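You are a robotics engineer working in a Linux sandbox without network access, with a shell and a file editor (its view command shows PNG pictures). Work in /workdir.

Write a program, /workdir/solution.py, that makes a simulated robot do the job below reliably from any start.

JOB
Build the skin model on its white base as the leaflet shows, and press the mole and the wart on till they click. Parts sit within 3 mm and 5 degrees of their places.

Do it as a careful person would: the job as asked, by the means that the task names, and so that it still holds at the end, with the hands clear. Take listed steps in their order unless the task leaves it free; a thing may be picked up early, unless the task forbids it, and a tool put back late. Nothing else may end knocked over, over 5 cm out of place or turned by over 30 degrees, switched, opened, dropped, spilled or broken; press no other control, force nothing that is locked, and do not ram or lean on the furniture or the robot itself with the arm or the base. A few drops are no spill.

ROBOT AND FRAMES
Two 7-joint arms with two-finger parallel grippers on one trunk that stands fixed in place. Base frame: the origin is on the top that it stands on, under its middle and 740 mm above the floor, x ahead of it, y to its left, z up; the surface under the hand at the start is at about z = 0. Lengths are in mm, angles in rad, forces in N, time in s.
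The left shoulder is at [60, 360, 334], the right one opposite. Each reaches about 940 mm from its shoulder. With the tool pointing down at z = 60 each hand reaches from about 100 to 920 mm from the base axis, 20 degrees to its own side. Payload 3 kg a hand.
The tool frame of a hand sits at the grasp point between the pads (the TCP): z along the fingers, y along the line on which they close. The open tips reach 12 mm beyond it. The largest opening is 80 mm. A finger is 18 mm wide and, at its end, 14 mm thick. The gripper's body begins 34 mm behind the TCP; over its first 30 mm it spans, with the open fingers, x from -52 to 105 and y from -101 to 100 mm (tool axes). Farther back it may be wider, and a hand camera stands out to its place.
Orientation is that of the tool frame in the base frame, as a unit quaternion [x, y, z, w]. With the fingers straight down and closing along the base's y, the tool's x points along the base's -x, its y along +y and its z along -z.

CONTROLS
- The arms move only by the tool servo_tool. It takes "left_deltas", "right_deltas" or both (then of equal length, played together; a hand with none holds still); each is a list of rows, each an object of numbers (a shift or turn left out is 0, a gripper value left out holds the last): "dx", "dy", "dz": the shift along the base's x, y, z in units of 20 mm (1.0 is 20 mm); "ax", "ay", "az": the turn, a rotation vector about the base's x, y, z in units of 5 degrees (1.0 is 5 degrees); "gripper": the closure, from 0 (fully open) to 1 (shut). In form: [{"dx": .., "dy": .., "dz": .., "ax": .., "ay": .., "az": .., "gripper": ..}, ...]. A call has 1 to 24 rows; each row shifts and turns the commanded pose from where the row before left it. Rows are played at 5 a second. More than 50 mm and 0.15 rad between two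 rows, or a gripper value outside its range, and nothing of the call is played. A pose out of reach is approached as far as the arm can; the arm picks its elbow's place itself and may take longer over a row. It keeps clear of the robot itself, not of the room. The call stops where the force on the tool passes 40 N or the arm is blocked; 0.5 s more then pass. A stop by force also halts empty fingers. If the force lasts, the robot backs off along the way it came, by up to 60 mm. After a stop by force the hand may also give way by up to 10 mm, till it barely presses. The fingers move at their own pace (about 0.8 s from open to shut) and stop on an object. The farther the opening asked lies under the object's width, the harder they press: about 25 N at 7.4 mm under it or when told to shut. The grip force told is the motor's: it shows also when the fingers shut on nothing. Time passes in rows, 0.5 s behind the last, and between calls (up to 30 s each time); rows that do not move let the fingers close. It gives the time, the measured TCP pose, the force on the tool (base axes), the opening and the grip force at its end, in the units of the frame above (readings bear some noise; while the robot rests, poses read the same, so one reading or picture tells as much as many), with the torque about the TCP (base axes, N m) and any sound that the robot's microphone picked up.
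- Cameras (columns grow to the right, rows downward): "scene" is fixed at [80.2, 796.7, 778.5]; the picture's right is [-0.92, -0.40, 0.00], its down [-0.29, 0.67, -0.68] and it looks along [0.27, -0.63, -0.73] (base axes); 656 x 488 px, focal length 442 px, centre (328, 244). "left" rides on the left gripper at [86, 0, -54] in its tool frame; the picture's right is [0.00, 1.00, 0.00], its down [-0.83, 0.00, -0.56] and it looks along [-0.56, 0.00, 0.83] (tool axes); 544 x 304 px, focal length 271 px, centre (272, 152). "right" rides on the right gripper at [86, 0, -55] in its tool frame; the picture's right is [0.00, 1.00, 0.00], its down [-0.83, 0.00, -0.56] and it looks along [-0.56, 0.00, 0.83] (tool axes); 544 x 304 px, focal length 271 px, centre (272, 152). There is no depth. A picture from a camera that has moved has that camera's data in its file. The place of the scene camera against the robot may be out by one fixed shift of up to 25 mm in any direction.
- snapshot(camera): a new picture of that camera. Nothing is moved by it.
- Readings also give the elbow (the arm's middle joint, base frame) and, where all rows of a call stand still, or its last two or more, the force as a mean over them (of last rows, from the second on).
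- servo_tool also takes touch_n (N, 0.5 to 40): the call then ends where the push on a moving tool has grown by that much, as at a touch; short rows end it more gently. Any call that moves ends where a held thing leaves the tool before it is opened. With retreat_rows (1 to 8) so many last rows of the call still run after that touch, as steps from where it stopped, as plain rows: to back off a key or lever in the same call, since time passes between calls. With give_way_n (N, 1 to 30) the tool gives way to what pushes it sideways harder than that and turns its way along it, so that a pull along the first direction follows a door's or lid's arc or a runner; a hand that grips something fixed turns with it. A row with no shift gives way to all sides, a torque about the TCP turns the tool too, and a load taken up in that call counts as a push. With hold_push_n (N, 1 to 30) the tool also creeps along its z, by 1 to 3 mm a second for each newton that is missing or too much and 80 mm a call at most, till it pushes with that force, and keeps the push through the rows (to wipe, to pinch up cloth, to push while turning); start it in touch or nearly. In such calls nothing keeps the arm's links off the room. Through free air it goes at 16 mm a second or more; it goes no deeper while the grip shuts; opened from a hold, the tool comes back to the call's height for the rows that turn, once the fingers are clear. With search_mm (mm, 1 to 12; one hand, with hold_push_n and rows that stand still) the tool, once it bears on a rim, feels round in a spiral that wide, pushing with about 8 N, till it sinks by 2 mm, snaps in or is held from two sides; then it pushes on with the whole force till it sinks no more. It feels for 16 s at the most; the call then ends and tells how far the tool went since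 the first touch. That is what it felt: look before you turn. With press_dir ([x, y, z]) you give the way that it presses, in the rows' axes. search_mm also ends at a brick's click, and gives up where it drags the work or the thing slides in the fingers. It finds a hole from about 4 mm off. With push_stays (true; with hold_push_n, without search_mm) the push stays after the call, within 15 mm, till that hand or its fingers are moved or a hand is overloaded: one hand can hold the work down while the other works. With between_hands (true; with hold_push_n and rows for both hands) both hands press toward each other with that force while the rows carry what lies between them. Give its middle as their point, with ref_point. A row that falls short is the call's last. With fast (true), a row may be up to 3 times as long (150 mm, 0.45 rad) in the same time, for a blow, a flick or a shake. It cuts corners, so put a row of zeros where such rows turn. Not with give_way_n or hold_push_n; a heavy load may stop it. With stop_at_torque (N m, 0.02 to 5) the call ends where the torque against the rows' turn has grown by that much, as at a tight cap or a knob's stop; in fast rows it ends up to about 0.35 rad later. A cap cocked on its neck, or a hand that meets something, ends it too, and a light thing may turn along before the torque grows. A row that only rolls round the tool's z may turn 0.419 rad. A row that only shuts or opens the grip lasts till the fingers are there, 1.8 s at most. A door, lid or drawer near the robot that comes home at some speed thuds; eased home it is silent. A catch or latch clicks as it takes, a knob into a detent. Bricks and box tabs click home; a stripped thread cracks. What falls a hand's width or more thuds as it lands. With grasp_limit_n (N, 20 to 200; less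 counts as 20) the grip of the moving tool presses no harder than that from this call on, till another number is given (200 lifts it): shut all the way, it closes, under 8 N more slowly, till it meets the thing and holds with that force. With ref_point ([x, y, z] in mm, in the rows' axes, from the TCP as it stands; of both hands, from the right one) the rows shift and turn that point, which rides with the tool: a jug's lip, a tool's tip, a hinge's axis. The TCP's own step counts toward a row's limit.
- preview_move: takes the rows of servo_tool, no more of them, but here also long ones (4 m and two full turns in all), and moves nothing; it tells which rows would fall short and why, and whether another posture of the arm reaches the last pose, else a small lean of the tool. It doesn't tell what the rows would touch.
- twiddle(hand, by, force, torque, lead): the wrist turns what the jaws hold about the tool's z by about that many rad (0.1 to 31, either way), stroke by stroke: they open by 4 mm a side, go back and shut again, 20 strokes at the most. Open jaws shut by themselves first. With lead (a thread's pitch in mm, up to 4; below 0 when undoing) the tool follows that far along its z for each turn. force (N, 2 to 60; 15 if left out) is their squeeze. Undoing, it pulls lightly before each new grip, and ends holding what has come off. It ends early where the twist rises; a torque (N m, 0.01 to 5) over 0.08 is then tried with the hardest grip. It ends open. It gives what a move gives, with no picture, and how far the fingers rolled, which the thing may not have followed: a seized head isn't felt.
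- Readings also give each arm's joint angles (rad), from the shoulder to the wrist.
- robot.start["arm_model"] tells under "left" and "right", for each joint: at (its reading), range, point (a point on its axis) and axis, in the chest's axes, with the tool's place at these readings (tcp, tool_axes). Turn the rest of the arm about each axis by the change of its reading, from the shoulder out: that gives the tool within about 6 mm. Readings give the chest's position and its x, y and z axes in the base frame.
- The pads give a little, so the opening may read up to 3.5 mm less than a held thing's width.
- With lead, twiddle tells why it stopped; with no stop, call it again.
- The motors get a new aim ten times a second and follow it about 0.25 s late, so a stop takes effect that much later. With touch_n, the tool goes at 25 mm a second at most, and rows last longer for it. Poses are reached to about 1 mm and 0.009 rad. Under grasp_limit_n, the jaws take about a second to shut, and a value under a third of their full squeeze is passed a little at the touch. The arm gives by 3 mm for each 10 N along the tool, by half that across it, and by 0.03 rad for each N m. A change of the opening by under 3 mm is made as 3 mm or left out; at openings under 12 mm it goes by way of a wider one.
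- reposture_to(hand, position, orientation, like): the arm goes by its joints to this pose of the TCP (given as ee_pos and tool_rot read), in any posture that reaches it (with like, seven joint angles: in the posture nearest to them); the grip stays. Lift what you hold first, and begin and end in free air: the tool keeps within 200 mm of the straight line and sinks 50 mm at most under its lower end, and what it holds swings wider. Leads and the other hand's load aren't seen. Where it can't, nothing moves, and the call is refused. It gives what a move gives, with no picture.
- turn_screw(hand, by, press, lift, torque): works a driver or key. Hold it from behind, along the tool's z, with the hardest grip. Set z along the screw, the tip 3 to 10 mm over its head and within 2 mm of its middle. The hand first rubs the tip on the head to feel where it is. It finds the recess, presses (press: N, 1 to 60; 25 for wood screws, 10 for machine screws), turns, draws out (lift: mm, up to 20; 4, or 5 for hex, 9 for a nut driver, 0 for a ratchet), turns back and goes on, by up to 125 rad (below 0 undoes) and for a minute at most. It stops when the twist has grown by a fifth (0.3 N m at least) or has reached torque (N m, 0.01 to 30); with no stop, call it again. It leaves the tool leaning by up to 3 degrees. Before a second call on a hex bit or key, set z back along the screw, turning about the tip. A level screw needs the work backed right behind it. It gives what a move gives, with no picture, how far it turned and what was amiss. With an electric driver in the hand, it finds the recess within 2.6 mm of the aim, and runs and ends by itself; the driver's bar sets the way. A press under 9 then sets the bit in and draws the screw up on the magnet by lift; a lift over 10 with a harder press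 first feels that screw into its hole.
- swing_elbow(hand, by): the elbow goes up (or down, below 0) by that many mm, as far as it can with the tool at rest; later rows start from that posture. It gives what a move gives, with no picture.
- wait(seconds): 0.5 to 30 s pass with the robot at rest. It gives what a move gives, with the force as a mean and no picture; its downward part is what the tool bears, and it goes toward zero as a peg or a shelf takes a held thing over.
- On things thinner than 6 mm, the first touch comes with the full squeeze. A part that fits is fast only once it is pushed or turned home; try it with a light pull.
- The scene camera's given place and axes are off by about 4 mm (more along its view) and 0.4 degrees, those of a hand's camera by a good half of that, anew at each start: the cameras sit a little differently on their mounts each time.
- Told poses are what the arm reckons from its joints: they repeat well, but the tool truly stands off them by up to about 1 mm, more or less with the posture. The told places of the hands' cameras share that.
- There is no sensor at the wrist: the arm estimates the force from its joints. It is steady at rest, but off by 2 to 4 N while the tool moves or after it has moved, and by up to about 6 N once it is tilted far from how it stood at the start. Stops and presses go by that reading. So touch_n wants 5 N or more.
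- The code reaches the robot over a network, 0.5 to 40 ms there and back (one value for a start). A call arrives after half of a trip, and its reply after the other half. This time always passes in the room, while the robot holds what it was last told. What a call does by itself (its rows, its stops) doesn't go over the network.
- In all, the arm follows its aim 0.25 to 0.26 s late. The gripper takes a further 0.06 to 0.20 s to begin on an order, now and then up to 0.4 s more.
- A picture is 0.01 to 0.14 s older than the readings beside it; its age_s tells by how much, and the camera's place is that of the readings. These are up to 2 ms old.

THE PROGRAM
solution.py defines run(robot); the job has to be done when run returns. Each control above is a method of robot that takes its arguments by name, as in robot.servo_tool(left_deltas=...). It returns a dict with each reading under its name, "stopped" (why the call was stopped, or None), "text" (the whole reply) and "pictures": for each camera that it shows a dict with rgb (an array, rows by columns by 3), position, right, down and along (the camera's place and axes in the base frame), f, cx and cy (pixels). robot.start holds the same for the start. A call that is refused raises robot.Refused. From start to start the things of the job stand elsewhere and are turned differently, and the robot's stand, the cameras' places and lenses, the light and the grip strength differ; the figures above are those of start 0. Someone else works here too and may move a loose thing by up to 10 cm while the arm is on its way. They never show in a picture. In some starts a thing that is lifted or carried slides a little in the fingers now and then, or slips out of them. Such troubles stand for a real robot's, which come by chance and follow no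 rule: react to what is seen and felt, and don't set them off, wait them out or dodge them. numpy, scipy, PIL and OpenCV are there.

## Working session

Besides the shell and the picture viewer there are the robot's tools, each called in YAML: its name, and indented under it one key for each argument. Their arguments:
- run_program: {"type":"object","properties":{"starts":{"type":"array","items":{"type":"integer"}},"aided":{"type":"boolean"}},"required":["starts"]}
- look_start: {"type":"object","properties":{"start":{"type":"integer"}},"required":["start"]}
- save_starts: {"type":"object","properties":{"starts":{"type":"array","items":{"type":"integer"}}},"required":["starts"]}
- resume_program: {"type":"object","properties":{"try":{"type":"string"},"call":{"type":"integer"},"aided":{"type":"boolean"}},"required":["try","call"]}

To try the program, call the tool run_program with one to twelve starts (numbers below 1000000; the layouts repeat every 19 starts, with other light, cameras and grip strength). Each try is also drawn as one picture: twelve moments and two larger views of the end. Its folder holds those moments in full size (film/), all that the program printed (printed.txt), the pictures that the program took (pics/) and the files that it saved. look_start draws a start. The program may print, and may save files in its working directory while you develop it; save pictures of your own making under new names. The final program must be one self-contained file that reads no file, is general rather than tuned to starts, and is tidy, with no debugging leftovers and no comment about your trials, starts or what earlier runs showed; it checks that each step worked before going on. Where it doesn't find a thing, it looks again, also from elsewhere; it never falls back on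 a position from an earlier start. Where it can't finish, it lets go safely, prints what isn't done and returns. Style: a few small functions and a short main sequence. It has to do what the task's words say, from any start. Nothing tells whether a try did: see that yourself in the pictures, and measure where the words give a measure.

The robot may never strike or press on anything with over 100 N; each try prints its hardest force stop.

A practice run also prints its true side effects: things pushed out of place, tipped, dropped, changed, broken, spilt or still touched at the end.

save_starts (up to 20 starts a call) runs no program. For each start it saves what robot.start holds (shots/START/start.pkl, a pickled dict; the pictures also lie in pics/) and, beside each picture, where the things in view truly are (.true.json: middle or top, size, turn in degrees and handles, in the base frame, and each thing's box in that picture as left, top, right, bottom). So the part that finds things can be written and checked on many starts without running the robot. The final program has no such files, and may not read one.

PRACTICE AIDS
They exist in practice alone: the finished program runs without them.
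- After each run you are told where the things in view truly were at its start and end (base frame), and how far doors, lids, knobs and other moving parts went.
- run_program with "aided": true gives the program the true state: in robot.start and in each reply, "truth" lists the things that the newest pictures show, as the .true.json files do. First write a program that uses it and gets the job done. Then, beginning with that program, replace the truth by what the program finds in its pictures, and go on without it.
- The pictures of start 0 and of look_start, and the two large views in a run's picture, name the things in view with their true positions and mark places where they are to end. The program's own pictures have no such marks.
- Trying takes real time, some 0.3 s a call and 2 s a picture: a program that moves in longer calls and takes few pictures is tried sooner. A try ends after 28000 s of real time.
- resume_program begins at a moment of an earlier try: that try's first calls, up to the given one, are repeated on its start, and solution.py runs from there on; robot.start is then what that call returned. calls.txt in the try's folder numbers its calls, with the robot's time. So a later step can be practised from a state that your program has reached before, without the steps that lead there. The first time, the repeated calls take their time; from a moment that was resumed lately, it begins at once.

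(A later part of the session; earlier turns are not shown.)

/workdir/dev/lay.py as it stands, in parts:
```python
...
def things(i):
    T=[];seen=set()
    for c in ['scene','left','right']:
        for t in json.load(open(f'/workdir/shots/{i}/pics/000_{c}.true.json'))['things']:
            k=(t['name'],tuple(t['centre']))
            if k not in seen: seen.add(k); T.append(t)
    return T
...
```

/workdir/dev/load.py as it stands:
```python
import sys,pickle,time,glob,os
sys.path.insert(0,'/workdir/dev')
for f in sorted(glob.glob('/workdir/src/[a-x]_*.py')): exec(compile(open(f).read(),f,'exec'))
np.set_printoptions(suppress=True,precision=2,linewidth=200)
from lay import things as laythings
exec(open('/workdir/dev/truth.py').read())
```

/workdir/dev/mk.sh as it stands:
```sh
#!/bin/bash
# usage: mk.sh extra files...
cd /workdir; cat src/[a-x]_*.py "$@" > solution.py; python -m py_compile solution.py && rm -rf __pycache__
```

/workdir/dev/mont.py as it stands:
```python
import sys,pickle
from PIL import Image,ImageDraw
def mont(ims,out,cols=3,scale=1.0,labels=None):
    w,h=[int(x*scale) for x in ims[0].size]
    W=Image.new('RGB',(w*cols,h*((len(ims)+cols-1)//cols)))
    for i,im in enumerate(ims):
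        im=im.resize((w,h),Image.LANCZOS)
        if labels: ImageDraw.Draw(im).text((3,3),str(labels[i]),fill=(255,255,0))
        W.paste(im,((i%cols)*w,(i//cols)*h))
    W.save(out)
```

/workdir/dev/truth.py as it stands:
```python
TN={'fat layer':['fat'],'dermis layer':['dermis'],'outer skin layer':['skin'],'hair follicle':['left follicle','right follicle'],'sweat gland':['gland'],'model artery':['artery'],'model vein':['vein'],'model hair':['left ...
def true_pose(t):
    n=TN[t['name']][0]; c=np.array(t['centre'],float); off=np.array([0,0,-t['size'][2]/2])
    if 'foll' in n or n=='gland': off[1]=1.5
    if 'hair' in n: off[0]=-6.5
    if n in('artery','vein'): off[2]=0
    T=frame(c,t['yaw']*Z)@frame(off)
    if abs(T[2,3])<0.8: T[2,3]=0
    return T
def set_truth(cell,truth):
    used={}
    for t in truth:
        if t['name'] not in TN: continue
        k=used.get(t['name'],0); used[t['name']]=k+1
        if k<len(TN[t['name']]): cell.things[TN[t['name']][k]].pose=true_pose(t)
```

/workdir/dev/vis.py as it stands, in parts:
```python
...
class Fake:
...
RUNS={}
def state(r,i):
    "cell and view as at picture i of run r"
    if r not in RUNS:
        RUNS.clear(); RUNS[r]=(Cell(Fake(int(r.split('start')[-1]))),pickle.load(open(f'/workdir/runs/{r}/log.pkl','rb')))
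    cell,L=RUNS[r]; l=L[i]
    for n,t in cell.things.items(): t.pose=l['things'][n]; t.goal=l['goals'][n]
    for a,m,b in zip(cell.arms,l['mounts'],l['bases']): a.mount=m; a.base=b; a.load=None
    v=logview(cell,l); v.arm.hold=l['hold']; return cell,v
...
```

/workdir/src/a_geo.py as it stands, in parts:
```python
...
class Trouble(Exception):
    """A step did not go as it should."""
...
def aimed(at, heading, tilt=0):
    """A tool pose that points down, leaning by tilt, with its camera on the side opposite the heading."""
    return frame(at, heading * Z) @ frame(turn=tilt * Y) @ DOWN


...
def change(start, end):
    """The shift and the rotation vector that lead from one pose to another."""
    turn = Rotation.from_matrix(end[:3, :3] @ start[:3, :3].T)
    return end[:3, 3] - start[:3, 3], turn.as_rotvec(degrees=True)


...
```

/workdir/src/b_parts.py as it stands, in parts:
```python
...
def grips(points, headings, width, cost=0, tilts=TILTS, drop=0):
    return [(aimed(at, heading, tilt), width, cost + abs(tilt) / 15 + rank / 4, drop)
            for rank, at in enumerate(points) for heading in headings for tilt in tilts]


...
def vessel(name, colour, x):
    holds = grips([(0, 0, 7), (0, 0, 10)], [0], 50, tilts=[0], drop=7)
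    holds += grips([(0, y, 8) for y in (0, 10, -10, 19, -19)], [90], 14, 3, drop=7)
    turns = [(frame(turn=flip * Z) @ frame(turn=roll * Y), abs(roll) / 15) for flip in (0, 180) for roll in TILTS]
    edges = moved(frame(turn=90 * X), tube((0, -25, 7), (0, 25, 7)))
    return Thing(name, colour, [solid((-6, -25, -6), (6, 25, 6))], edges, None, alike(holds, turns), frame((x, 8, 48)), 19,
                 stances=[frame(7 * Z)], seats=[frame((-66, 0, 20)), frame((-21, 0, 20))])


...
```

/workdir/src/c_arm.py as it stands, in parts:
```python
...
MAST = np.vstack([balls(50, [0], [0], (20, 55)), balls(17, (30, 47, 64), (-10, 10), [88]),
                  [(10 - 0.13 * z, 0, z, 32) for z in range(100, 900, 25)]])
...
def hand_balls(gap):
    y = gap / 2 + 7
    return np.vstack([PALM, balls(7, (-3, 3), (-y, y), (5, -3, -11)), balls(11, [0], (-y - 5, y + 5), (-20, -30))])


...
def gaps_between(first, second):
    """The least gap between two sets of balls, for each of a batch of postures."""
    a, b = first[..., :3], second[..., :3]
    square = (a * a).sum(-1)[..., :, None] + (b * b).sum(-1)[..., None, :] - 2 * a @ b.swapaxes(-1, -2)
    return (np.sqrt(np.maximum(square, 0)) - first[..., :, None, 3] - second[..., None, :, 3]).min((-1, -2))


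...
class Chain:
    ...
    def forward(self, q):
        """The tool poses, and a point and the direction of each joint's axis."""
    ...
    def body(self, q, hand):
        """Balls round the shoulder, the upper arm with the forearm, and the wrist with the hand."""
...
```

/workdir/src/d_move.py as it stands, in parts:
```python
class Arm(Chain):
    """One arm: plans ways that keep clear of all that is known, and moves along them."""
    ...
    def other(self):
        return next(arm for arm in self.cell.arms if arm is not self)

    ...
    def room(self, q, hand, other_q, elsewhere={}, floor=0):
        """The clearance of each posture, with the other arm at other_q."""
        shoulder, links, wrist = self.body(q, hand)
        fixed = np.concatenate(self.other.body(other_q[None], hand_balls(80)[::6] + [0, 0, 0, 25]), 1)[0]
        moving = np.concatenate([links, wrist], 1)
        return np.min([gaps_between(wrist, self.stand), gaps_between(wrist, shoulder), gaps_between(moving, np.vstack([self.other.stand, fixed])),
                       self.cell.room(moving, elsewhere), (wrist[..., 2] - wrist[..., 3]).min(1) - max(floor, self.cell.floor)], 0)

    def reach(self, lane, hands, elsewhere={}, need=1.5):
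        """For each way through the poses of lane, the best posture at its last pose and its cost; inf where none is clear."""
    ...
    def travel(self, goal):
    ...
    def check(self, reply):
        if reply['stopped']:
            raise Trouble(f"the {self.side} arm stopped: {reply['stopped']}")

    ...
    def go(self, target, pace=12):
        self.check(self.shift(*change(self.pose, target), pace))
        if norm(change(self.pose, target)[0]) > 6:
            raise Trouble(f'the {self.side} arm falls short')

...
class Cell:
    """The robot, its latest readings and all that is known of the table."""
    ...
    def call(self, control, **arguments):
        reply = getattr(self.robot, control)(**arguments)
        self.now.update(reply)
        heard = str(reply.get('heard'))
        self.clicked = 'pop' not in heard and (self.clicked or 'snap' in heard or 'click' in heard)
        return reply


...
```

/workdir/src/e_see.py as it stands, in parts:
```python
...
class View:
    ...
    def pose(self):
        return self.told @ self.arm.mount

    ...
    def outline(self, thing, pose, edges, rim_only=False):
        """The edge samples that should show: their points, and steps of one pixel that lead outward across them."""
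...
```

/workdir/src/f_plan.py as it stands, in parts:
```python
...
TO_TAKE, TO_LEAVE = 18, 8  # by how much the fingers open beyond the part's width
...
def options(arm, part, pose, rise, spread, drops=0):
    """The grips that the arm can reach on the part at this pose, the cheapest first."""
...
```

View /workdir/runs/018_start11/film.png

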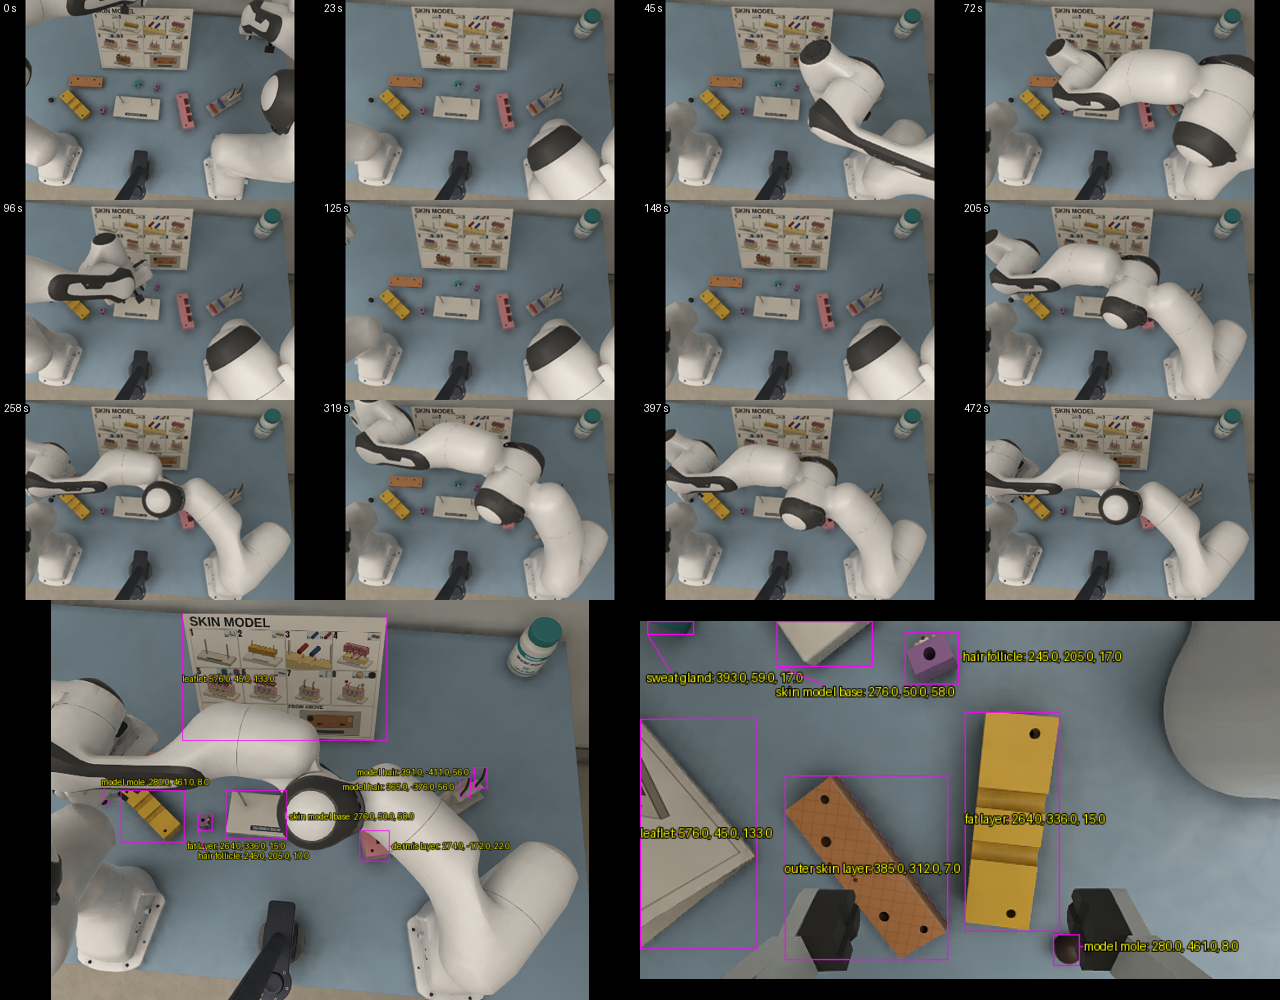

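```bash
cd /workdir && export OMP_NUM_THREADS=1 && cat > dev/t8.py <<'E'
exec(open('/workdir/dev/vis.py').read())
r='018_start11'
cell,v=state(r,33); L=RUNS[r][1]
for a in cell.arms: print(a.parked, a.low,a.high); print(a.forward(a.parked[None])[1][0])
def gaps(arm,q,oq):
    sh,li,wr=arm.body(q[None],hand_balls(60)); o=arm.other.body(oq[None],hand_balls(80))
    return {n+'-'+m:round(float(gaps_between(x,y)[0])) for n,x in(('links',li),('wrist',wr)) for m,y in (('stand',arm.other.stand),('sh',o[0][0]),('li',o[1][0]),('wr',o[2][0]),('mast',MAST))}
for i in (31,32,33,34,35):
    l=L[i]; arm=cell.arms[l['hand']=='right']; print(i,l['hand'],l['q'],l['pose'][:3,3],gaps(arm,l['q'],arm.other.parked))
cell,v=state(r,33); fat=cell.things['fat']
for arm in cell.arms:
    for o in options(arm,fat,fat.pose,25,TO_TAKE)[:4]: print(arm.side,'%.1f'%o.cost,o.grip.pose[:3,3],o.grip.pose[:3,2],o.posture,gaps(arm,o.posture,arm.other.parked))
E
python dev/t8.py
```

```text
[-0.89 -0.67  0.    2.52 -0.    1.29 -0.01] [-2.8  -1.67 -2.8   0.16 -2.8  -0.52 -3.59] [2.8  1.67 2.8  2.98 2.8  2.2  2.02]
[[ 60.   360.1  334.  ]
 [ 60.   360.1  334.  ]
 [-64.   207.94 581.75]
 [-23.13 258.04 632.98]
 [224.42 561.86 607.  ]
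 [224.42 561.86 607.  ]
 [280.01 630.08 500.  ]]
[-0.89 -0.67 -0.    2.52  0.    1.29 -0.01] [-2.8  -1.67 -2.8   0.16 -2.8  -0.52 -3.59] [2.8  1.67 2.8  2.98 2.8  2.2  2.02]
[[  60.   -359.9   334.  ]
 [  60.   -359.9   334.  ]
 [ -63.97 -207.72  581.72]
 [ -23.1  -257.85  632.92]
 [ 224.34 -561.67  607.06]
 [ 224.34 -561.67  607.06]
 [ 279.91 -629.93  500.  ]]
31 left [ 1.08  0.98  0.05  0.87 -0.04  1.29 -1.87] [ 411.1 -345.1  206.2] {'links-stand': 168, 'links-sh': 116, 'links-li': 194, 'links-wr': 262, 'links-mast': 117, 'wrist-stand': 113, 'wrist-sh': 68, 'wrist-li': 163, 'wrist-wr': 167, 'wrist-mast': 367}
32 right [ 0.79  0.74  0.54  1.53 -0.43  0.99 -0.94] [303.5 301.8 163.7] {'links-stand': 147, 'links-sh': 94, 'links-li': 163, 'links-wr': 286, 'links-mast': 166, 'wrist-stand': 93, 'wrist-sh': 39, 'wrist-li': 133, 'wrist-wr': 181, 'wrist-mast': 272}
33 right [ 1.01  1.16  0.59  0.72 -0.36  1.67  0.56] [266.7 339.6 173.2] {'links-stand': 93, 'links-sh': 41, 'links-li': 132, 'links-wr': 214, 'links-mast': 104, 'wrist-stand': 50, 'wrist-sh': 27, 'wrist-li': 126, 'wrist-wr': 107, 'wrist-mast': 331}
34 right [ 0.8   0.82  0.56  1.4  -0.47  1.05 -1.4 ] [314.  321.  163.9] {'links-stand': 141, 'links-sh': 88, 'links-li': 163, 'links-wr': 273, 'links-mast': 165, 'wrist-stand': 91, 'wrist-sh': 38, 'wrist-li': 138, 'wrist-wr': 168, 'wrist-mast': 293}
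35 right [ 1.01  1.09  0.5   0.82 -0.26  1.6   0.61] [266.3 337.5 172.6] {'links-stand': 98, 'links-sh': 46, 'links-li': 134, 'links-wr': 218, 'links-mast': 109, 'wrist-stand': 55, 'wrist-sh': 28, 'wrist-li': 127, 'wrist-wr': 113, 'wrist-mast': 329}
left 3.6 [ 8.  0. 30.] [-0.57  0.   -0.82] [-0.29 -0.1   0.04  2.92  0.48  0.89  0.25] {'links-stand': 568, 'links-sh': 539, 'links-li': 431, 'links-wr': 750, 'links-mast': 264, 'wrist-stand': 613, 'wrist-sh': 584, 'wrist-li': 616, 'wrist-wr': 826, 'wrist-mast': 368}
left 3.6 [ 0.  0. 30.] [-0.57  0.   -0.82] [-0.26 -0.12  0.04  2.94  0.49  0.88  0.25] {'links-stand': 568, 'links-sh': 539, 'links-li': 428, 'links-wr': 749, 'links-mast': 262, 'wrist-stand': 606, 'wrist-sh': 576, 'wrist-li': 608, 'wrist-wr': 820, 'wrist-mast': 361}
left 3.7 [ 8.  0. 26.] [-0.57  0.   -0.82] [-0.29 -0.08  0.05  2.92  0.48  0.87  0.24] {'links-stand': 569, 'links-sh': 539, 'links-li': 433, 'links-wr': 750, 'links-mast': 267, 'wrist-stand': 613, 'wrist-sh': 584, 'wrist-li': 618, 'wrist-wr': 827, 'wrist-mast': 367}
left 3.7 [ 0.  0. 26.] [-0.57  0.   -0.82] [-0.26 -0.1   0.04  2.94  0.5   0.87  0.24] {'links-stand': 569, 'links-sh': 539, 'links-li': 430, 'links-wr': 749, 'links-mast': 265, 'wrist-stand': 605, 'wrist-sh': 576, 'wrist-li': 610, 'wrist-wr': 821, 'wrist-mast': 359}
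right 2.8 [20.  0. 26.] [-0.21  0.   -0.98] [ 1.02  1.22  0.53  0.77 -0.42  1.43  0.48] {'links-stand': 81, 'links-sh': 28, 'links-li': 142, 'links-wr': 253, 'links-mast': 101, 'wrist-stand': 52, 'wrist-sh': 7, 'wrist-li': 140, 'wrist-wr': 131, 'wrist-mast': 318}
right 2.9 [20.  0. 30.] [-0.21  0.   -0.98] [ 1.02  1.21  0.53  0.77 -0.42  1.44  0.48] {'links-stand': 81, 'links-sh': 28, 'links-li': 141, 'links-wr': 250, 'links-mast': 101, 'wrist-stand': 52, 'wrist-sh': 7, 'wrist-li': 138, 'wrist-wr': 129, 'wrist-mast': 319}
right 3.0 [20.  0. 26.] [-0.21  0.   -0.98] [ 1.02  1.22  0.53  0.77 -0.42  1.44 -2.66] {'links-stand': 80, 'links-sh': 27, 'links-li': 142, 'links-wr': 253, 'links-mast': 101, 'wrist-stand': 51, 'wrist-sh': 7, 'wrist-li': 139, 'wrist-wr': 131, 'wrist-mast': 340}
right 3.1 [20.  0. 30.] [-0.21  0.   -0.98] [ 1.02  1.21  0.53  0.77 -0.42  1.44 -2.66] {'links-stand': 81, 'links-sh': 28, 'links-li': 140, 'links-wr': 250, 'links-mast': 101, 'wrist-stand': 51, 'wrist-sh': 7, 'wrist-li': 138, 'wrist-wr': 129, 'wrist-mast': 340}
```

View /workdir/v/m.png

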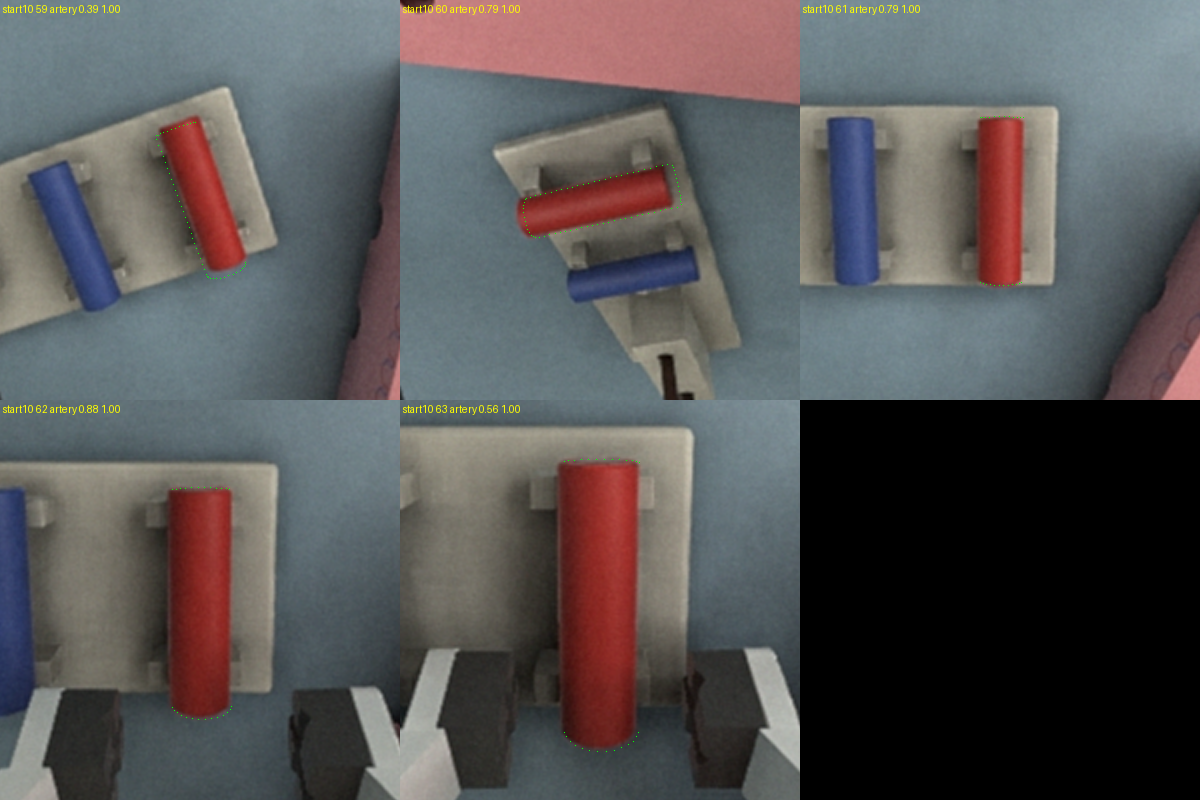

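```bash
cd /workdir && export OMP_NUM_THREADS=1 && cat > dev/x_rep.py <<'E'

import pickle
def run(robot):
    cell=Cell(robot); set_truth(cell,robot.start['truth']); cell.floor=120; R=[]; rng=np.random.default_rng(int(robot.start['left_ee_pos'][0]*10))
    for arm in cell.arms:
        x, y, z = arm.pose[:3, 3]
        arm.go(aimed((min(x, 440), y, max(z, 310)), 0), 30)
    def swing(s,start,end):
        pose=s.forward(end[None])[0][0]; q0=s.joints
        try:
            r=cell.call('reposture_to', hand=s.side, position=pose[:3, 3].tolist(), like=end.tolist(), orientation=Rotation.from_matrix(pose[:3, :3]).as_quat().tolist())
            R.append(dict(side=s.side,q0=q0,q1=end,oq=s.other.joints,ok=True,got=s.joints,stop=r['stopped']))
            s.check(r)
        except robot.Refused as e:
            sh,tu=change(s.pose,pose); n=6
            row=dict(zip(('dx','dy','dz','ax','ay','az'),(np.r_[sh/20,tu/5]/n).tolist()))
            try: t=robot.preview_move(**{s.side+'_deltas':[row]*n})['text']
            except robot.Refused as e2: t=str(e2)
            R.append(dict(side=s.side,q0=q0,q1=end,oq=s.other.joints,ok=False,text=str(e),prev=t)); raise Trouble('refused')
    Arm.swing=swing
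    for arm in cell.arms:
        for k in range(70):
            own=k%3==0; c=(arm if own else arm.other).points[0]*[1,1,0]; a=np.radians(rng.uniform(-80,60))*(arm if own else arm.other).outward; d=rng.uniform(170,340)
            T=np.array([aimed(c+[d*np.cos(a),d*np.sin(a),rng.uniform(150,230)],rng.uniform(0,360),rng.uniform(-35,35)) for _ in range(6)])
            q,cost=arm.reach([T],arm.outline())
            if cost.min()==np.inf: continue
            try: arm.travel(q[np.argmax(cost<np.inf)])
            except Trouble as e: pass
    pickle.dump(R,open('rep.pkl','wb')); print(len(R),sum(not r['ok'] for r in R))
E
bash dev/mk.sh dev/truth.py dev/x_rep.py
```

```text
(no output)
```

run_program:
  starts: [3,11]
  aided: true

```text
start 3: the program ran to its end; ended at 553 s after 307 calls; force stops 0; side effects: none; picture: runs/019_start3/film.png
truly, at the start (base frame, mm): fat layer middle [243.0, 261.0, 15.0], turned 1.0 degrees; dermis layer middle [480.0, -462.0, 22.0], turned -33.0 degrees; outer skin layer middle [420.0, 257.0, 7.0], turned -83.0 degrees; hair follicle middle [409.0, -281.0, 17.0], turned 113.0 degrees; hair follicle middle [385.0, 553.0, 17.0], turned 145.0 degrees; sweat gland middle [365.0, 370.0, 17.0], turned -13.0 degrees; model artery middle [482.0, -221.0, 20.0], turned -92.0 degrees; model vein middle [481.0, -266.0, 20.0], turned -92.0 degrees; model hair middle [485.0, -319.0, 56.0], turned -32.0 degrees; model hair middle [483.0, -363.0, 56.0], turned -32.0 degrees; model mole middle [354.0, 234.0, 8.0], turned -73.0 degrees; model wart middle [423.0, -86.0, 8.0], turned 145.0 degrees; leaflet middle [657.0, -11.0, 133.0], turned -92.0 degrees; model parts rest middle [480.0, -287.0, 16.0], turned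 -92.0 degrees; model wipes tub middle [749.0, -550.0, 70.0], turned -102.0 degrees; skin model base middle [276.0, 50.0, 58.0], turned -90.0 degrees
truly, at the end (base frame, mm): fat layer middle [243.0, 261.0, 15.0], turned 1.0 degrees; dermis layer middle [480.0, -462.0, 22.0], turned -33.0 degrees; outer skin layer middle [420.0, 257.0, 7.0], turned -83.0 degrees; hair follicle middle [409.0, -281.0, 17.0], turned 113.0 degrees; hair follicle middle [385.0, 553.0, 17.0], turned 145.0 degrees; sweat gland middle [365.0, 370.0, 17.0], turned -13.0 degrees; model artery middle [482.0, -221.0, 20.0], turned -92.0 degrees; model vein middle [481.0, -266.0, 20.0], turned -92.0 degrees; model hair middle [485.0, -319.0, 56.0], turned -32.0 degrees; model hair middle [483.0, -363.0, 56.0], turned -32.0 degrees; model mole middle [354.0, 234.0, 8.0], turned -73.0 degrees; model wart middle [423.0, -86.0, 8.0], turned 145.0 degrees; model parts rest middle [480.0, -287.0, 16.0], turned -92.0 degrees; model wipes tub middle [749.0, -550.0, 70.0], turned -102.0 degrees
291 14

start 11: the program ran to its end; ended at 574 s after 300 calls; force stops 0; side effects: none; picture: runs/019_start11/film.png
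truly, at the start (base frame, mm): fat layer middle [264.0, 336.0, 15.0], turned 52.0 degrees; dermis layer middle [274.0, -172.0, 22.0], turned 14.0 degrees; outer skin layer middle [385.0, 312.0, 7.0], turned 92.0 degrees; hair follicle middle [383.0, -32.0, 17.0], turned 155.0 degrees; hair follicle middle [245.0, 205.0, 17.0], turned -10.0 degrees; sweat gland middle [393.0, 59.0, 17.0], turned -70.0 degrees; model artery middle [301.0, -301.0, 20.0], turned -53.0 degrees; model vein middle [328.0, -337.0, 20.0], turned -53.0 degrees; model hair middle [365.0, -376.0, 56.0], turned 7.0 degrees; model hair middle [391.0, -411.0, 56.0], turned 7.0 degrees; model mole middle [280.0, 461.0, 8.0], turned -5.0 degrees; model wart middle [176.0, -325.0, 8.0], turned 43.0 degrees; leaflet middle [576.0, 45.0, 133.0], turned -86.0 degrees; model wipes tub middle [749.0, -550.0, 70.0], turned -102.0 degrees; model parts rest middle [341.0, -354.0, 16.0], turned -53.0 degrees
truly, at the end (base frame, mm): fat layer middle [264.0, 336.0, 15.0], turned 52.0 degrees; dermis layer middle [274.0, -172.0, 22.0], turned 14.0 degrees; outer skin layer middle [385.0, 312.0, 7.0], turned 92.0 degrees; hair follicle middle [383.0, -32.0, 17.0], turned 155.0 degrees; hair follicle middle [245.0, 205.0, 17.0], turned -10.0 degrees; sweat gland middle [393.0, 59.0, 17.0], turned -70.0 degrees; model artery middle [301.0, -301.0, 20.0], turned -53.0 degrees; model vein middle [328.0, -337.0, 20.0], turned -53.0 degrees; model hair middle [365.0, -376.0, 56.0], turned 7.0 degrees; model hair middle [391.0, -411.0, 56.0], turned 7.0 degrees; model mole middle [280.0, 461.0, 8.0], turned -5.0 degrees; model wart middle [176.0, -325.0, 8.0], turned 43.0 degrees; model parts rest middle [341.0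, -354.0, 16.0], turned -53.0 degrees
289 9
```

```bash
cd /workdir && export OMP_NUM_THREADS=1 && cat > dev/t8.py <<'E'
exec(open('/workdir/dev/vis.py').read())
cell=Cell(Fake(3))
R=[r for n in (3,11) for r in pickle.load(open(f'/workdir/runs/019_start{n}/rep.pkl','rb'))]
def gaps(arm,q,oq):
    sh,li,wr=arm.body(q,hand_balls(80)); o=arm.other.body(oq[None],hand_balls(80))
    d={n+'-'+m:round(float(gaps_between(x,y).min())) for n,x in(('li',li),('wr',wr)) for m,y in (('ost',arm.other.stand),('osh',o[0][0]),('oli',o[1][0]),('owr',o[2][0]),('mast',MAST))}
    d['st']=round(float(gaps_between(wr,arm.stand).min())); d['sh']=round(float(gaps_between(wr,sh).min())); return d
ok=[]
for r in R:
    arm=cell.arms[r['side']=='right']; g=gaps(arm,np.linspace(r['q0'],r['q1'],8),r['oq']); e=gaps(arm,r['q1'][None],r['oq'])
    if not r['ok']: print(r['side'],r['q1'],{k:(v,e[k]) for k,v in g.items() if v<70},r['prev'][:150].replace('\n',' ')[40:])
    else: ok.append(list(g.values()))
print(list(g)); print(np.sort(np.array(ok),0)[:12].T)
print(max(np.abs(r['got']-r['q1']).max() for r in R if r['ok']), np.sort([np.abs(r['got']-r['q1']).max() for r in R if r['ok']])[-20:], [r['stop'] for r in R if r['ok'] and r['stop']])
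E
python dev/t8.py
```

```text
left [ 1.36  0.27 -0.    2.04 -0.01  1.04 -3.19] {'wr-ost': (47, 47), 'wr-osh': (6, 6), 'wr-oli': (41, 41)} : the arm would meet the other arm; short by 24.0 mm and 0.14 rad; no clear posture reaches the last pose from
left [1.04 0.23 0.23 2.19 0.71 0.73 1.26] {'wr-ost': (46, 46), 'wr-osh': (4, 4)} 
left [ 0.78  0.79  0.66  1.37 -0.49  1.18 -2.93] {'wr-ost': (43, 43), 'wr-osh': (8, 8)} 
left [ 1.41  0.15  0.08  2.29  0.23  0.61 -1.15] {'li-mast': (30, 30), 'wr-ost': (34, 34), 'wr-osh': (6, 6), 'wr-oli': (58, 58), 'wr-mast': (28, 28)} : the arm would meet the other arm; short by 21.0 mm and 0.035 rad; no clear posture reaches the last pose fro
right [ 1.1   0.84  0.2   1.25 -0.87  0.95 -1.57] {'li-osh': (53, 53), 'wr-osh': (20, 20)} 
right [ 0.6   0.52  0.78  1.97 -0.52  0.93 -3.47] {'wr-ost': (16, 16), 'wr-osh': (3, 3)} ow 5: the arm would meet the other arm; short by 21.0 mm and 0.14 rad; no clear posture reaches the last pose 
right [ 1.46 -1.36 -1.44  2.98 -0.96  1.42  1.44] {'st': (56, 56), 'sh': (7, 7)} 
right [ 1.17  0.87  0.09  1.18  0.24  1.51 -2.54] {'li-osh': (45, 45), 'wr-ost': (30, 30), 'wr-osh': (15, 15)} 
right [ 0.87  0.86  0.58  1.27 -0.15  1.35 -2.21] {'li-osh': (62, 62), 'wr-ost': (38, 38), 'wr-osh': (21, 21)} 
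right [ 1.2   0.97  0.04  1.02  0.07  0.83 -0.28] {'li-osh': (40, 40), 'wr-ost': (63, 63), 'wr-osh': (16, 16)} 
right [ 1.22  0.54 -0.    1.8   0.28  0.46 -0.92] {'wr-osh': (33, 33)} 
right [1.12 0.65 0.11 1.59 0.31 1.12 0.89] {'wr-ost': (47, 47), 'wr-osh': (25, 25)} 
right [ 0.74  0.89  0.66  1.5  -0.46  0.58 -3.47] {'wr-ost': (27, 27), 'wr-osh': (22, 22)} 
right [ 1.36  0.82 -0.23  1.32 -0.47  0.68 -1.92] {'li-osh': (50, 50), 'li-mast': (63, 63), 'wr-ost': (39, 75), 'wr-osh': (22, 22)} 
left [ 0.68  0.77  0.72  1.56 -0.39  1.03 -1.65] {'wr-ost': (58, 58), 'wr-osh': (7, 7)} 
right [1.27 0.13 0.13 2.25 0.41 0.96 0.9 ] {'li-mast': (69, 69), 'wr-ost': (27, 27), 'wr-osh': (4, 4)} 6: the arm would meet the other arm; short by 17.0 mm and 0.035 rad; no clear posture reaches the last pose fr
right [ 1.58 -0.28 -1.05  2.97 -2.07 -0.19 -2.13] {'st': (51, 51), 'sh': (9, 9)} 
right [ 1.23  1.24  0.02  0.47  0.02  1.09 -0.1 ] {'li-osh': (28, 28), 'li-mast': (66, 66), 'wr-ost': (62, 62), 'wr-osh': (21, 21)} 
right [ 0.98  1.05  0.57  0.93 -0.53  1.19 -2.84] {'li-osh': (36, 36), 'wr-ost': (51, 51), 'wr-osh': (6, 6)} 6: the arm would meet the other arm; short by 21.0 mm and 0.052 rad; no clear posture reaches the last pose fr
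right [ 0.96  1.14  0.55  0.93 -0.5   0.82 -0.11] {'li-osh': (43, 43), 'wr-ost': (63, 63), 'wr-osh': (16, 16)} 
right [ 1.27  0.59 -0.02  1.79 -0.04  0.38 -3.02] {'wr-ost': (30, 30), 'wr-osh': (17, 17)} 
right [ 1.4   0.56 -0.16  1.71 -0.41  0.8  -1.59] {'li-osh': (67, 67), 'wr-ost': (53, 53), 'wr-osh': (4, 4)} 
right [ 1.58  0.88 -0.57  1.25  0.17  1.16  1.69] {'li-osh': (41, 41), 'li-mast': (28, 28), 'wr-ost': (62, 62), 'wr-osh': (12, 12)} 
['li-ost', 'li-osh', 'li-oli', 'li-owr', 'li-mast', 'wr-ost', 'wr-osh', 'wr-oli', 'wr-owr', 'wr-mast', 'st', 'sh']
[[ 95  97 106 106 107 107 108 108 109 109 116 116]
 [ 46  48  54  55  55  57  58  59  59  59  63  63]
 [ 83  84  90  95  97 101 112 112 114 115 115 116]
 [198 199 207 207 211 211 214 215 216 218 225 226]
 [  2   2  22  27  28  31  32  33  35  35  35  37]
 [  9  10  22  23  23  23  25  26  26  26  30  30]
 [  2   2   4   4   4   5   5   6   7   7   7   7]
 [ 30  30  31  31  34  39  43  48  52  53  58  58]
 [ 92  97  97 101 105 105 105 105 106 107 108 109]
 [  5   5   9   9  10  10  10  11  11  12  12  14]
 [  3   4  17  18  19  19  22  22  23  27  28  29]
 [  1   2   2   2   3   3   5   9   9   9   9  10]]
0.30013052785513394 [0.12 0.13 0.13 0.13 0.13 0.13 0.13 0.13 0.14 0.15 0.15 0.15 0.17 0.18 0.18 0.18 0.19 0.2  0.21 0.3 ] []
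```

```bash
cd /workdir && export OMP_NUM_THREADS=1 && cat dev/plan3.py; python -c "
import pickle
L=pickle.load(open('runs/018_start8/log.pkl','rb'))
for t in L[131]['truth']: print(t)
"
```

```text
exec(open('/workdir/dev/vis.py').read())
names=sys.argv[2].split(',')
for n in map(int,sys.argv[1].split(',')):
    cell=Cell(Fake(n)); set_truth(cell,LAY[n]); base=cell.things['base'].pose
    for a in cell.arms: a.base=base; cell.now[a.side+'_joint angles']=a.parked
    s=''
    for p in cell.parts:
        if p.pose is None: s+=f' [{p.name} unknown]'
        elif any(k in p.name for k in names):
            for k in range(3):
                try: w=choose(cell,p)
                except Trouble as e: s+=f' [{p.name} NONE]'; break
                g=w.grip.pose
                s+=' | %s %s %.1f z%d t%d'%(p.name,w.arm.side[0],w.cost,g[2,3],np.degrees(np.arccos(-g[2,2])))
                if w.final: break
                s+=' RELAY %s'%w.target[:3,3].round(); p.pose=w.target
        p.pose=base@p.place
    print(n,s,flush=True)
{'name': 'fat layer', 'centre': [284.0, -49.0, 33.0], 'size': [160.0, 50.0, 30.0], 'yaw': -90.0, 'tilt': 0, 'foot_top_z': [18.0, 48.0]}
{'name': 'dermis layer', 'centre': [284.0, -50.0, 70.0], 'size': [160.0, 50.0, 44.0], 'yaw': -90.0, 'tilt': 0, 'foot_top_z': [48.0, 92.0]}
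{'name': 'outer skin layer', 'centre': [284.0, -50.0, 99.0], 'size': [160.0, 50.0, 14.0], 'yaw': 90.0, 'tilt': 180, 'foot_top_z': [92.0, 106.0]}
{'name': 'hair follicle', 'centre': [270.0, -90.0, 75.0], 'size': [29.0, 20.0, 34.0], 'yaw': -91.0, 'tilt': 0, 'foot_top_z': [58.0, 92.0]}
{'name': 'hair follicle', 'centre': [271.0, -11.0, 75.0], 'size': [29.0, 20.0, 34.0], 'yaw': -90.0, 'tilt': 0, 'foot_top_z': [58.0, 92.0]}
{'name': 'model artery', 'centre': [283.0, -30.0, 48.0], 'size': [14.0, 50.0, 14.0], 'yaw': -90.0, 'tilt': 9, 'foot_top_z': [40.0, 56.0]}
{'name': 'model vein', 'centre': [286.0, -70.0, 48.0], 'size': [14.0, 50.0, 14.0], 'yaw': -90.0, 'tilt': 28, 'foot_top_z': [38.0, 57.0]}
{'name': 'model hair', 'centre': [273.0, -98.0, 114.0], 'size': [20.0, 7.0, 96.0], 'yaw': -90.0, 'tilt': 2, 'foot_top_z': [65.0, 162.0]}
{'name': 'model hair', 'centre': [272.0, -18.0, 114.0], 'size': [20.0, 7.0, 96.0], 'yaw': -90.0, 'tilt': 2, 'foot_top_z': [65.0, 162.0]}
{'name': 'model mole', 'centre': [223.0, 435.0, 11.0], 'size': [22.0, 22.0, 16.0], 'yaw': -107.0, 'tilt': 87, 'foot_top_z': [-4.0, 26.0]}
{'name': 'model wart', 'centre': [482.0, -382.0, 8.0], 'size': [22.0, 22.0, 16.0], 'yaw': 169.0, 'tilt': 0, 'foot_top_z': [0.0, 16.0]}
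{'name': 'model parts rest', 'centre': [378.0, -435.0, 16.0], 'size': [170.0, 60.0, 32.0], 'yaw': -116.0, 'tilt': 0, 'foot_top_z': [0.0, 32.0]}
```

```bash
cd /workdir && export OMP_NUM_THREADS=1 && cp -r src old/src3 && python - <<'E'
p='src/d_move.py'; s=open(p).read()
s=s.replace("""        fixed = np.concatenate(self.other.body(other_q[None], hand_balls(80)[::6] + [0, 0, 0, 25]), 1)[0]
""","""        fixed = np.concatenate(self.other.body(other_q[None], hand_balls(80)[::6]), 1)[0] + [0, 0, 0, 35]
""")
s=s.replace("gaps_between(wrist, shoulder), gaps","gaps_between(wrist, shoulder) - 9, gaps")
open(p,'w').write(s)
p='src/b_parts.py'; s=open(p).read()
s=s.replace("grips([(0, y, 8) for y in (0, 10, -10, 19, -19)], [90], 14, 3, drop=7)","grips([(0, 0, 8)], [90], 14, 3, drop=7)")
open(p,'w').write(s)
p='dev/plan3.py'; s=open(p).read()
s=s.replace("    for a in cell.arms: a.base=base;","""    if len(sys.argv)>3:
        for a in cell.arms: a.parked=np.array(eval(sys.argv[3]))
    for a in cell.arms: a.base=base;""").replace("s+=' | %s %s %.1f z%d t%d'%(p.name,w.arm.side[0],w.cost,g[2,3],np.degrees(np.arccos(-g[2,2])))","s+=' | %s %s %.1f z%d t%d'%(p.name,w.arm.side[0],w.cost,g[2,3],np.degrees(np.arccos(-g[2,2]))) if w.cost>6 or k or not w.final else ''")
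open(p,'w').write(s)
E
A=0,1,2,3,4,5,6,7,8,9,10,11,12,13,14,15,16,17,18
(timeout 560 python dev/plan3.py $A a,e,i > /tmp/p1.txt &  timeout 560 python dev/plan3.py $A a,e,i "[0.2,-0.7,0,1.6,0,1.0,0]" > /tmp/p2.txt; wait); cat /tmp/p1.txt; echo; cat /tmp/p2.txt
```

```text
0  | gland l 8.7 z22 t45 RELAY [400.   0.  -0.] | gland r 4.2 z38 t11 | right follicle l 5.8 z35 t11 RELAY [450. 150.  -0.] | right follicle r 3.2 z38 t0 | skin l 6.7 z20 t35 | left hair r 7.6 z48 t45 | mole l 7.2 z20 t45
1  | fat r 6.3 z26 t24 RELAY [ 550. -400.   -0.] | fat r 3.0 z26 t0 | dermis r 6.5 z42 t11 | right follicle l 8.2 z38 t32
2 
3 
4  | left follicle r 7.3 z38 t35
5 
6  | fat r 8.3 z26 t24 RELAY [ 400. -100.   -0.] | fat r 3.4 z26 t0 | dermis r 7.8 z34 t11
7  | dermis r 7.7 z42 t35 RELAY [ 450. -350.   -0.] | dermis l 4.3 z34 t0 | skin l 6.4 z20 t11 | right hair r 7.9 z48 t54
8 
9  | fat l 6.3 z26 t11 | artery r 8.4 z9 t22 | vein r 7.3 z9 t24 | dermis r 7.8 z42 t35 RELAY [450.   0.  -0.] | dermis l 5.3 z34 t11 | right follicle l 6.3 z38 t24 | skin l 10.3 z20 t11 RELAY [400.  50.  -0.] | skin l 4.8 z20 t11 | left hair r 7.9 z48 t45 | right hair r 7.9 z48 t54
10  | artery r 7.2 z9 t11 | vein r 6.5 z9 t11 | left hair r 6.8 z77 t22 | right hair r 8.1 z48 t54 | wart r 8.1 z18 t54
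11  | fat l 8.2 z30 t0 | vein l 6.3 z5 t35 | left follicle r 5.6 z22 t0 RELAY [ 450. -300.   -0.] | left follicle r 2.9 z38 t0 | wart r 8.3 z18 t54
12  | skin l 6.2 z17 t11
13  | dermis r 10.1 z34 t11 RELAY [ 500. -350.   -0.] | dermis r 3.8 z34 t0 | left follicle l 6.1 z22 t0 RELAY [450. -50.  -0.] | left follicle r 2.9 z38 t0 | right follicle l 8.1 z38 t32
14  | dermis r 12.5 z34 t45 RELAY [ 450. -400.   -0.] | dermis r 4.0 z34 t0
15  | fat l 6.3 z26 t24 RELAY [450. 300.  -0.] | fat r 4.7 z26 t11 | left hair l 8.1 z48 t45
16  | fat l 12.2 z26 t0 RELAY [400. 200.  -0.] | fat l 12.3 z26 t0 RELAY [400. 200.  -0.] | fat l 12.3 z26 t0 RELAY [400. 200.  -0.] [artery NONE] [vein NONE] | dermis r 11.2 z34 t0 RELAY [ 450. -150.   -0.] | dermis r 10.9 z34 t0 RELAY [ 450. -150.   -0.] | dermis r 10.9 z34 t0 RELAY [ 500. -150.   -0.] | left follicle l 9.8 z22 t11 RELAY [ 450. -200.   -0.] | left follicle r 7.6 z38 t32 | gland l 7.4 z35 t24 RELAY [450. 250.  -0.] | gland r 6.4 z38 t32 | right follicle l 8.0 z35 t45 RELAY [350. 300.  -0.] | right follicle r 5.7 z38 t22 | skin l 11.3 z20 t45 RELAY [400. 400.  -0.] | skin r 8.1 z20 t32 | left hair l 8.7 z48 t45 | right hair l 7.4 z77 t45 | mole l 6.5 z20 t35
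17  | fat l 6.1 z26 t0 RELAY [450. 100.  -0.] | fat r 4.3 z26 t11 | gland l 6.9 z38 t45 | skin l 7.4 z20 t24 RELAY [400.  50.  -0.] | skin r 4.9 z17 t0 | left hair l 7.9 z48 t45
18  | fat l 6.7 z30 t35 RELAY [450. 150.  -0.] | fat r 4.4 z26 t11 | left follicle l 6.5 z38 t24 | gland l 8.2 z38 t45 | right follicle r 7.4 z38 t11 | skin l 7.0 z20 t35 | left hair l 7.8 z48 t45

0  | gland l 7.7 z22 t45 RELAY [400.   0.  -0.] | gland r 2.9 z38 t0 | right follicle l 5.6 z35 t35 RELAY [400. 300.  -0.] | right follicle r 3.0 z38 t0 | skin l 6.8 z20 t35 | mole l 7.4 z20 t45
1  | dermis r 6.6 z42 t11 | right follicle l 8.3 z38 t32
2  | mole l 6.0 z20 t35
3 
4  | left follicle r 7.3 z38 t35
5 
6  | fat r 7.8 z26 t24 RELAY [450.   0.  -0.] | fat r 3.2 z26 t0 | dermis r 8.1 z34 t11
7  | dermis r 7.5 z42 t35 RELAY [ 450. -350.   -0.] | dermis l 4.0 z34 t0 | skin l 6.2 z20 t11 | right hair r 7.9 z48 t54
8 
9  | artery r 8.4 z6 t22 | vein r 7.3 z9 t24 | dermis r 7.2 z42 t35 RELAY [450.   0.  -0.] | dermis l 4.2 z34 t0 | skin l 9.1 z20 t11 RELAY [ 450. -150.   -0.] | skin l 3.7 z20 t0 | left hair r 8.0 z48 t45 | right hair r 8.0 z48 t54
10  | artery r 7.2 z9 t11 | left hair r 6.8 z77 t22 | right hair r 8.1 z48 t54 | wart r 8.3 z18 t54
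11  | left follicle l 5.4 z22 t0 RELAY [ 450. -300.   -0.] | left follicle r 2.8 z38 t0 | wart l 6.8 z20 t32
12  | skin l 6.3 z17 t11
13  | dermis l 9.0 z42 t32 | left follicle l 5.3 z22 t0 RELAY [ 500. -150.   -0.] | left follicle r 2.8 z38 t0
14  | dermis r 12.1 z34 t45 RELAY [ 350. -350.   -0.] | dermis l 3.9 z34 t0
15  | fat l 5.4 z26 t24 RELAY [450. 300.  -0.] | fat r 3.1 z26 t0
16  | fat l 12.2 z26 t0 RELAY [400. 200.  -0.] | fat r 12.1 z26 t0 RELAY [400. 200.  -0.] | fat r 12.1 z26 t0 RELAY [400. 200.  -0.] [artery NONE] | dermis r 8.2 z34 t0 RELAY [ 450. -200.   -0.] | dermis r 8.0 z42 t32 | left follicle l 7.5 z22 t11 RELAY [ 450. -250.   -0.] | left follicle r 5.1 z38 t22 | gland l 5.7 z35 t24 RELAY [450. 300.  -0.] | gland r 4.4 z38 t11 | right follicle l 6.5 z35 t24 RELAY [400. 100.  -0.] | right follicle r 3.3 z38 t0 | skin l 10.2 z20 t35 RELAY [400. 350.  -0.] | skin r 6.7 z17 t22 | left hair r 7.7 z48 t45 | mole l 6.7 z20 t35
17  | fat l 5.2 z26 t11 RELAY [450.  50.  -0.] | fat r 3.0 z26 t0 | gland l 7.0 z38 t45 | skin l 6.3 z20 t24 RELAY [450.  50.  -0.] | skin r 3.4 z20 t0
18  | fat l 5.7 z30 t35 RELAY [450.  50.  -0.] | fat r 3.0 z26 t0 | left follicle l 6.7 z38 t24 | gland l 8.2 z38 t45 | right follicle r 6.3 z38 t11
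```

```bash
cd /workdir && export OMP_NUM_THREADS=1 && cat dev/diag.py; python - <<'E'
import pickle
L=pickle.load(open('dev/layouts.pkl','rb'))
print([ (n,[t['centre'][:2] for t in L[n] if t['name']=='skin model base'][0]) for n in range(19)])
for t in L[16]: print(t['name'],t['centre'],t['yaw'])
E
```

```text
exec(open('/workdir/dev/vis.py').read())
from collections import Counter
def why(cell,arm,part,pose,rise,spread,drop=0):
    out=[]
    for g in part.grips:
        hand=hand_balls(g.width+spread); ln=lane((pose@g.pose)[None],rise,drop*g.drop); best=(-999,'')
        hr=[(min(cell.room(placed(p,hand),{**{t:None for t in cell.things.values() if t is not th},part:pose if th is part else None})[0] for p in ln),th.name) for th in [None]*0+list(cell.things.values())]
        if min(hr)[0]<1.5: out.append((min(hr)[0]-100,'hand:'+(min(hr)[1] if len({round(h[0],3) for h in hr})>1 else 'table/mast'),g)); continue
        q=arm.seeds(np.repeat(ln[0],5,0),np.array(arm.SWINGS)); ok=np.ones(5,bool); rooms=[]
        for p in ln:
            q,good=arm.inverse(np.repeat(p,5,0),q,20); ok&=good
            sh,li,wr=arm.body(q,hand); mv=np.concatenate([li,wr],1); fixed=np.concatenate(arm.other.body(arm.other.parked[None],hand_balls(80)[::6]+[0,0,0,25]),1)[0]
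            rooms.append([gaps_between(wr,arm.stand),gaps_between(wr,sh),gaps_between(mv,np.vstack([arm.other.stand,fixed])),cell.room(mv,{part:pose})])
        if not ok.any(): out.append((-500,'ik',g)); continue
        R=np.min(rooms,0)[:,ok]; i=R.min(0).argmax(); out.append((R[:,i].min(),['stand','shoulder','other','cell'][R[:,i].argmin()],g))
    out.sort(key=lambda o:-o[0]); print('  ',arm.side,Counter(o[1] if o[0]<1.5 else 'OK' for o in out))
    for r,w,g in out[:4]: T=pose@g.pose; print('      %.1f %s'%(r,w),g.pose[:3,3].round(),'z',T[:3,2].round(2),'x',T[:3,0].round(2))
if __name__=='__main__':
    n=int(sys.argv[1]); cell=Cell(Fake(n)); set_truth(cell,LAY[n]); base=cell.things['base'].pose
    for a in cell.arms: a.base=base; cell.now[a.side+'_joint angles']=a.parked
    print('base',base[:3,3],'leaflet',cell.things['leaflet'].pose[:3,3],'stands',cell.arms[0].points[0],cell.arms[1].points[0])
    for p in cell.parts:
        if p.name==sys.argv[2]:
            print('at',p.pose[:3,3],p.pose[:3,0])
            for a in cell.arms: why(cell,a,p,p.pose,p.lift,18)
            print('home')
            for a in cell.arms: why(cell,a,p,base@p.place,p.travel,8,1)
            break
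        p.pose=base@p.place
[(0, [226.0, 200.0]), (1, [276.0, 50.0]), (2, [226.0, 100.0]), (3, [276.0, 50.0]), (4, [276.0, -50.0]), (5, [276.0, -50.0]), (6, [276.0, 50.0]), (7, [276.0, -150.0]), (8, [276.0, -50.0]), (9, [276.0, -250.0]), (10, [226.0, -50.0]), (11, [276.0, 50.0]), (12, [276.0, 150.0]), (13, [276.0, -50.0]), (14, [276.0, -50.0]), (15, [276.0, 250.0]), (16, [226.0, 300.0]), (17, [276.0, 250.0]), (18, [276.0, 250.0])]
fat layer [400.0, 607.0, 15.0] 105.0
dermis layer [142.0, 62.0, 22.0] -125.0
outer skin layer [35.0, 553.0, 7.0] -111.0
hair follicle [123.0, -181.0, 17.0] -114.0
hair follicle [273.0, 538.0, 17.0] 32.0
sweat gland [371.0, 400.0, 17.0] 74.0
model artery [330.0, 65.0, 20.0] -86.0
model vein [333.0, 20.0, 20.0] -86.0
model hair [344.0, -33.0, 56.0] -25.0
model hair [347.0, -76.0, 56.0] -25.0
model mole [326.0, 604.0, 8.0] -22.0
model wart [315.0, 181.0, 8.0] -154.0
skin model base [226.0, 300.0, 58.0] -90.0
leaflet [621.0, 297.0, 133.0] -79.0
model parts rest [335.0, -1.0, 16.0] -86.0
model wipes tub [699.0, -300.0, 70.0] -102.0
```

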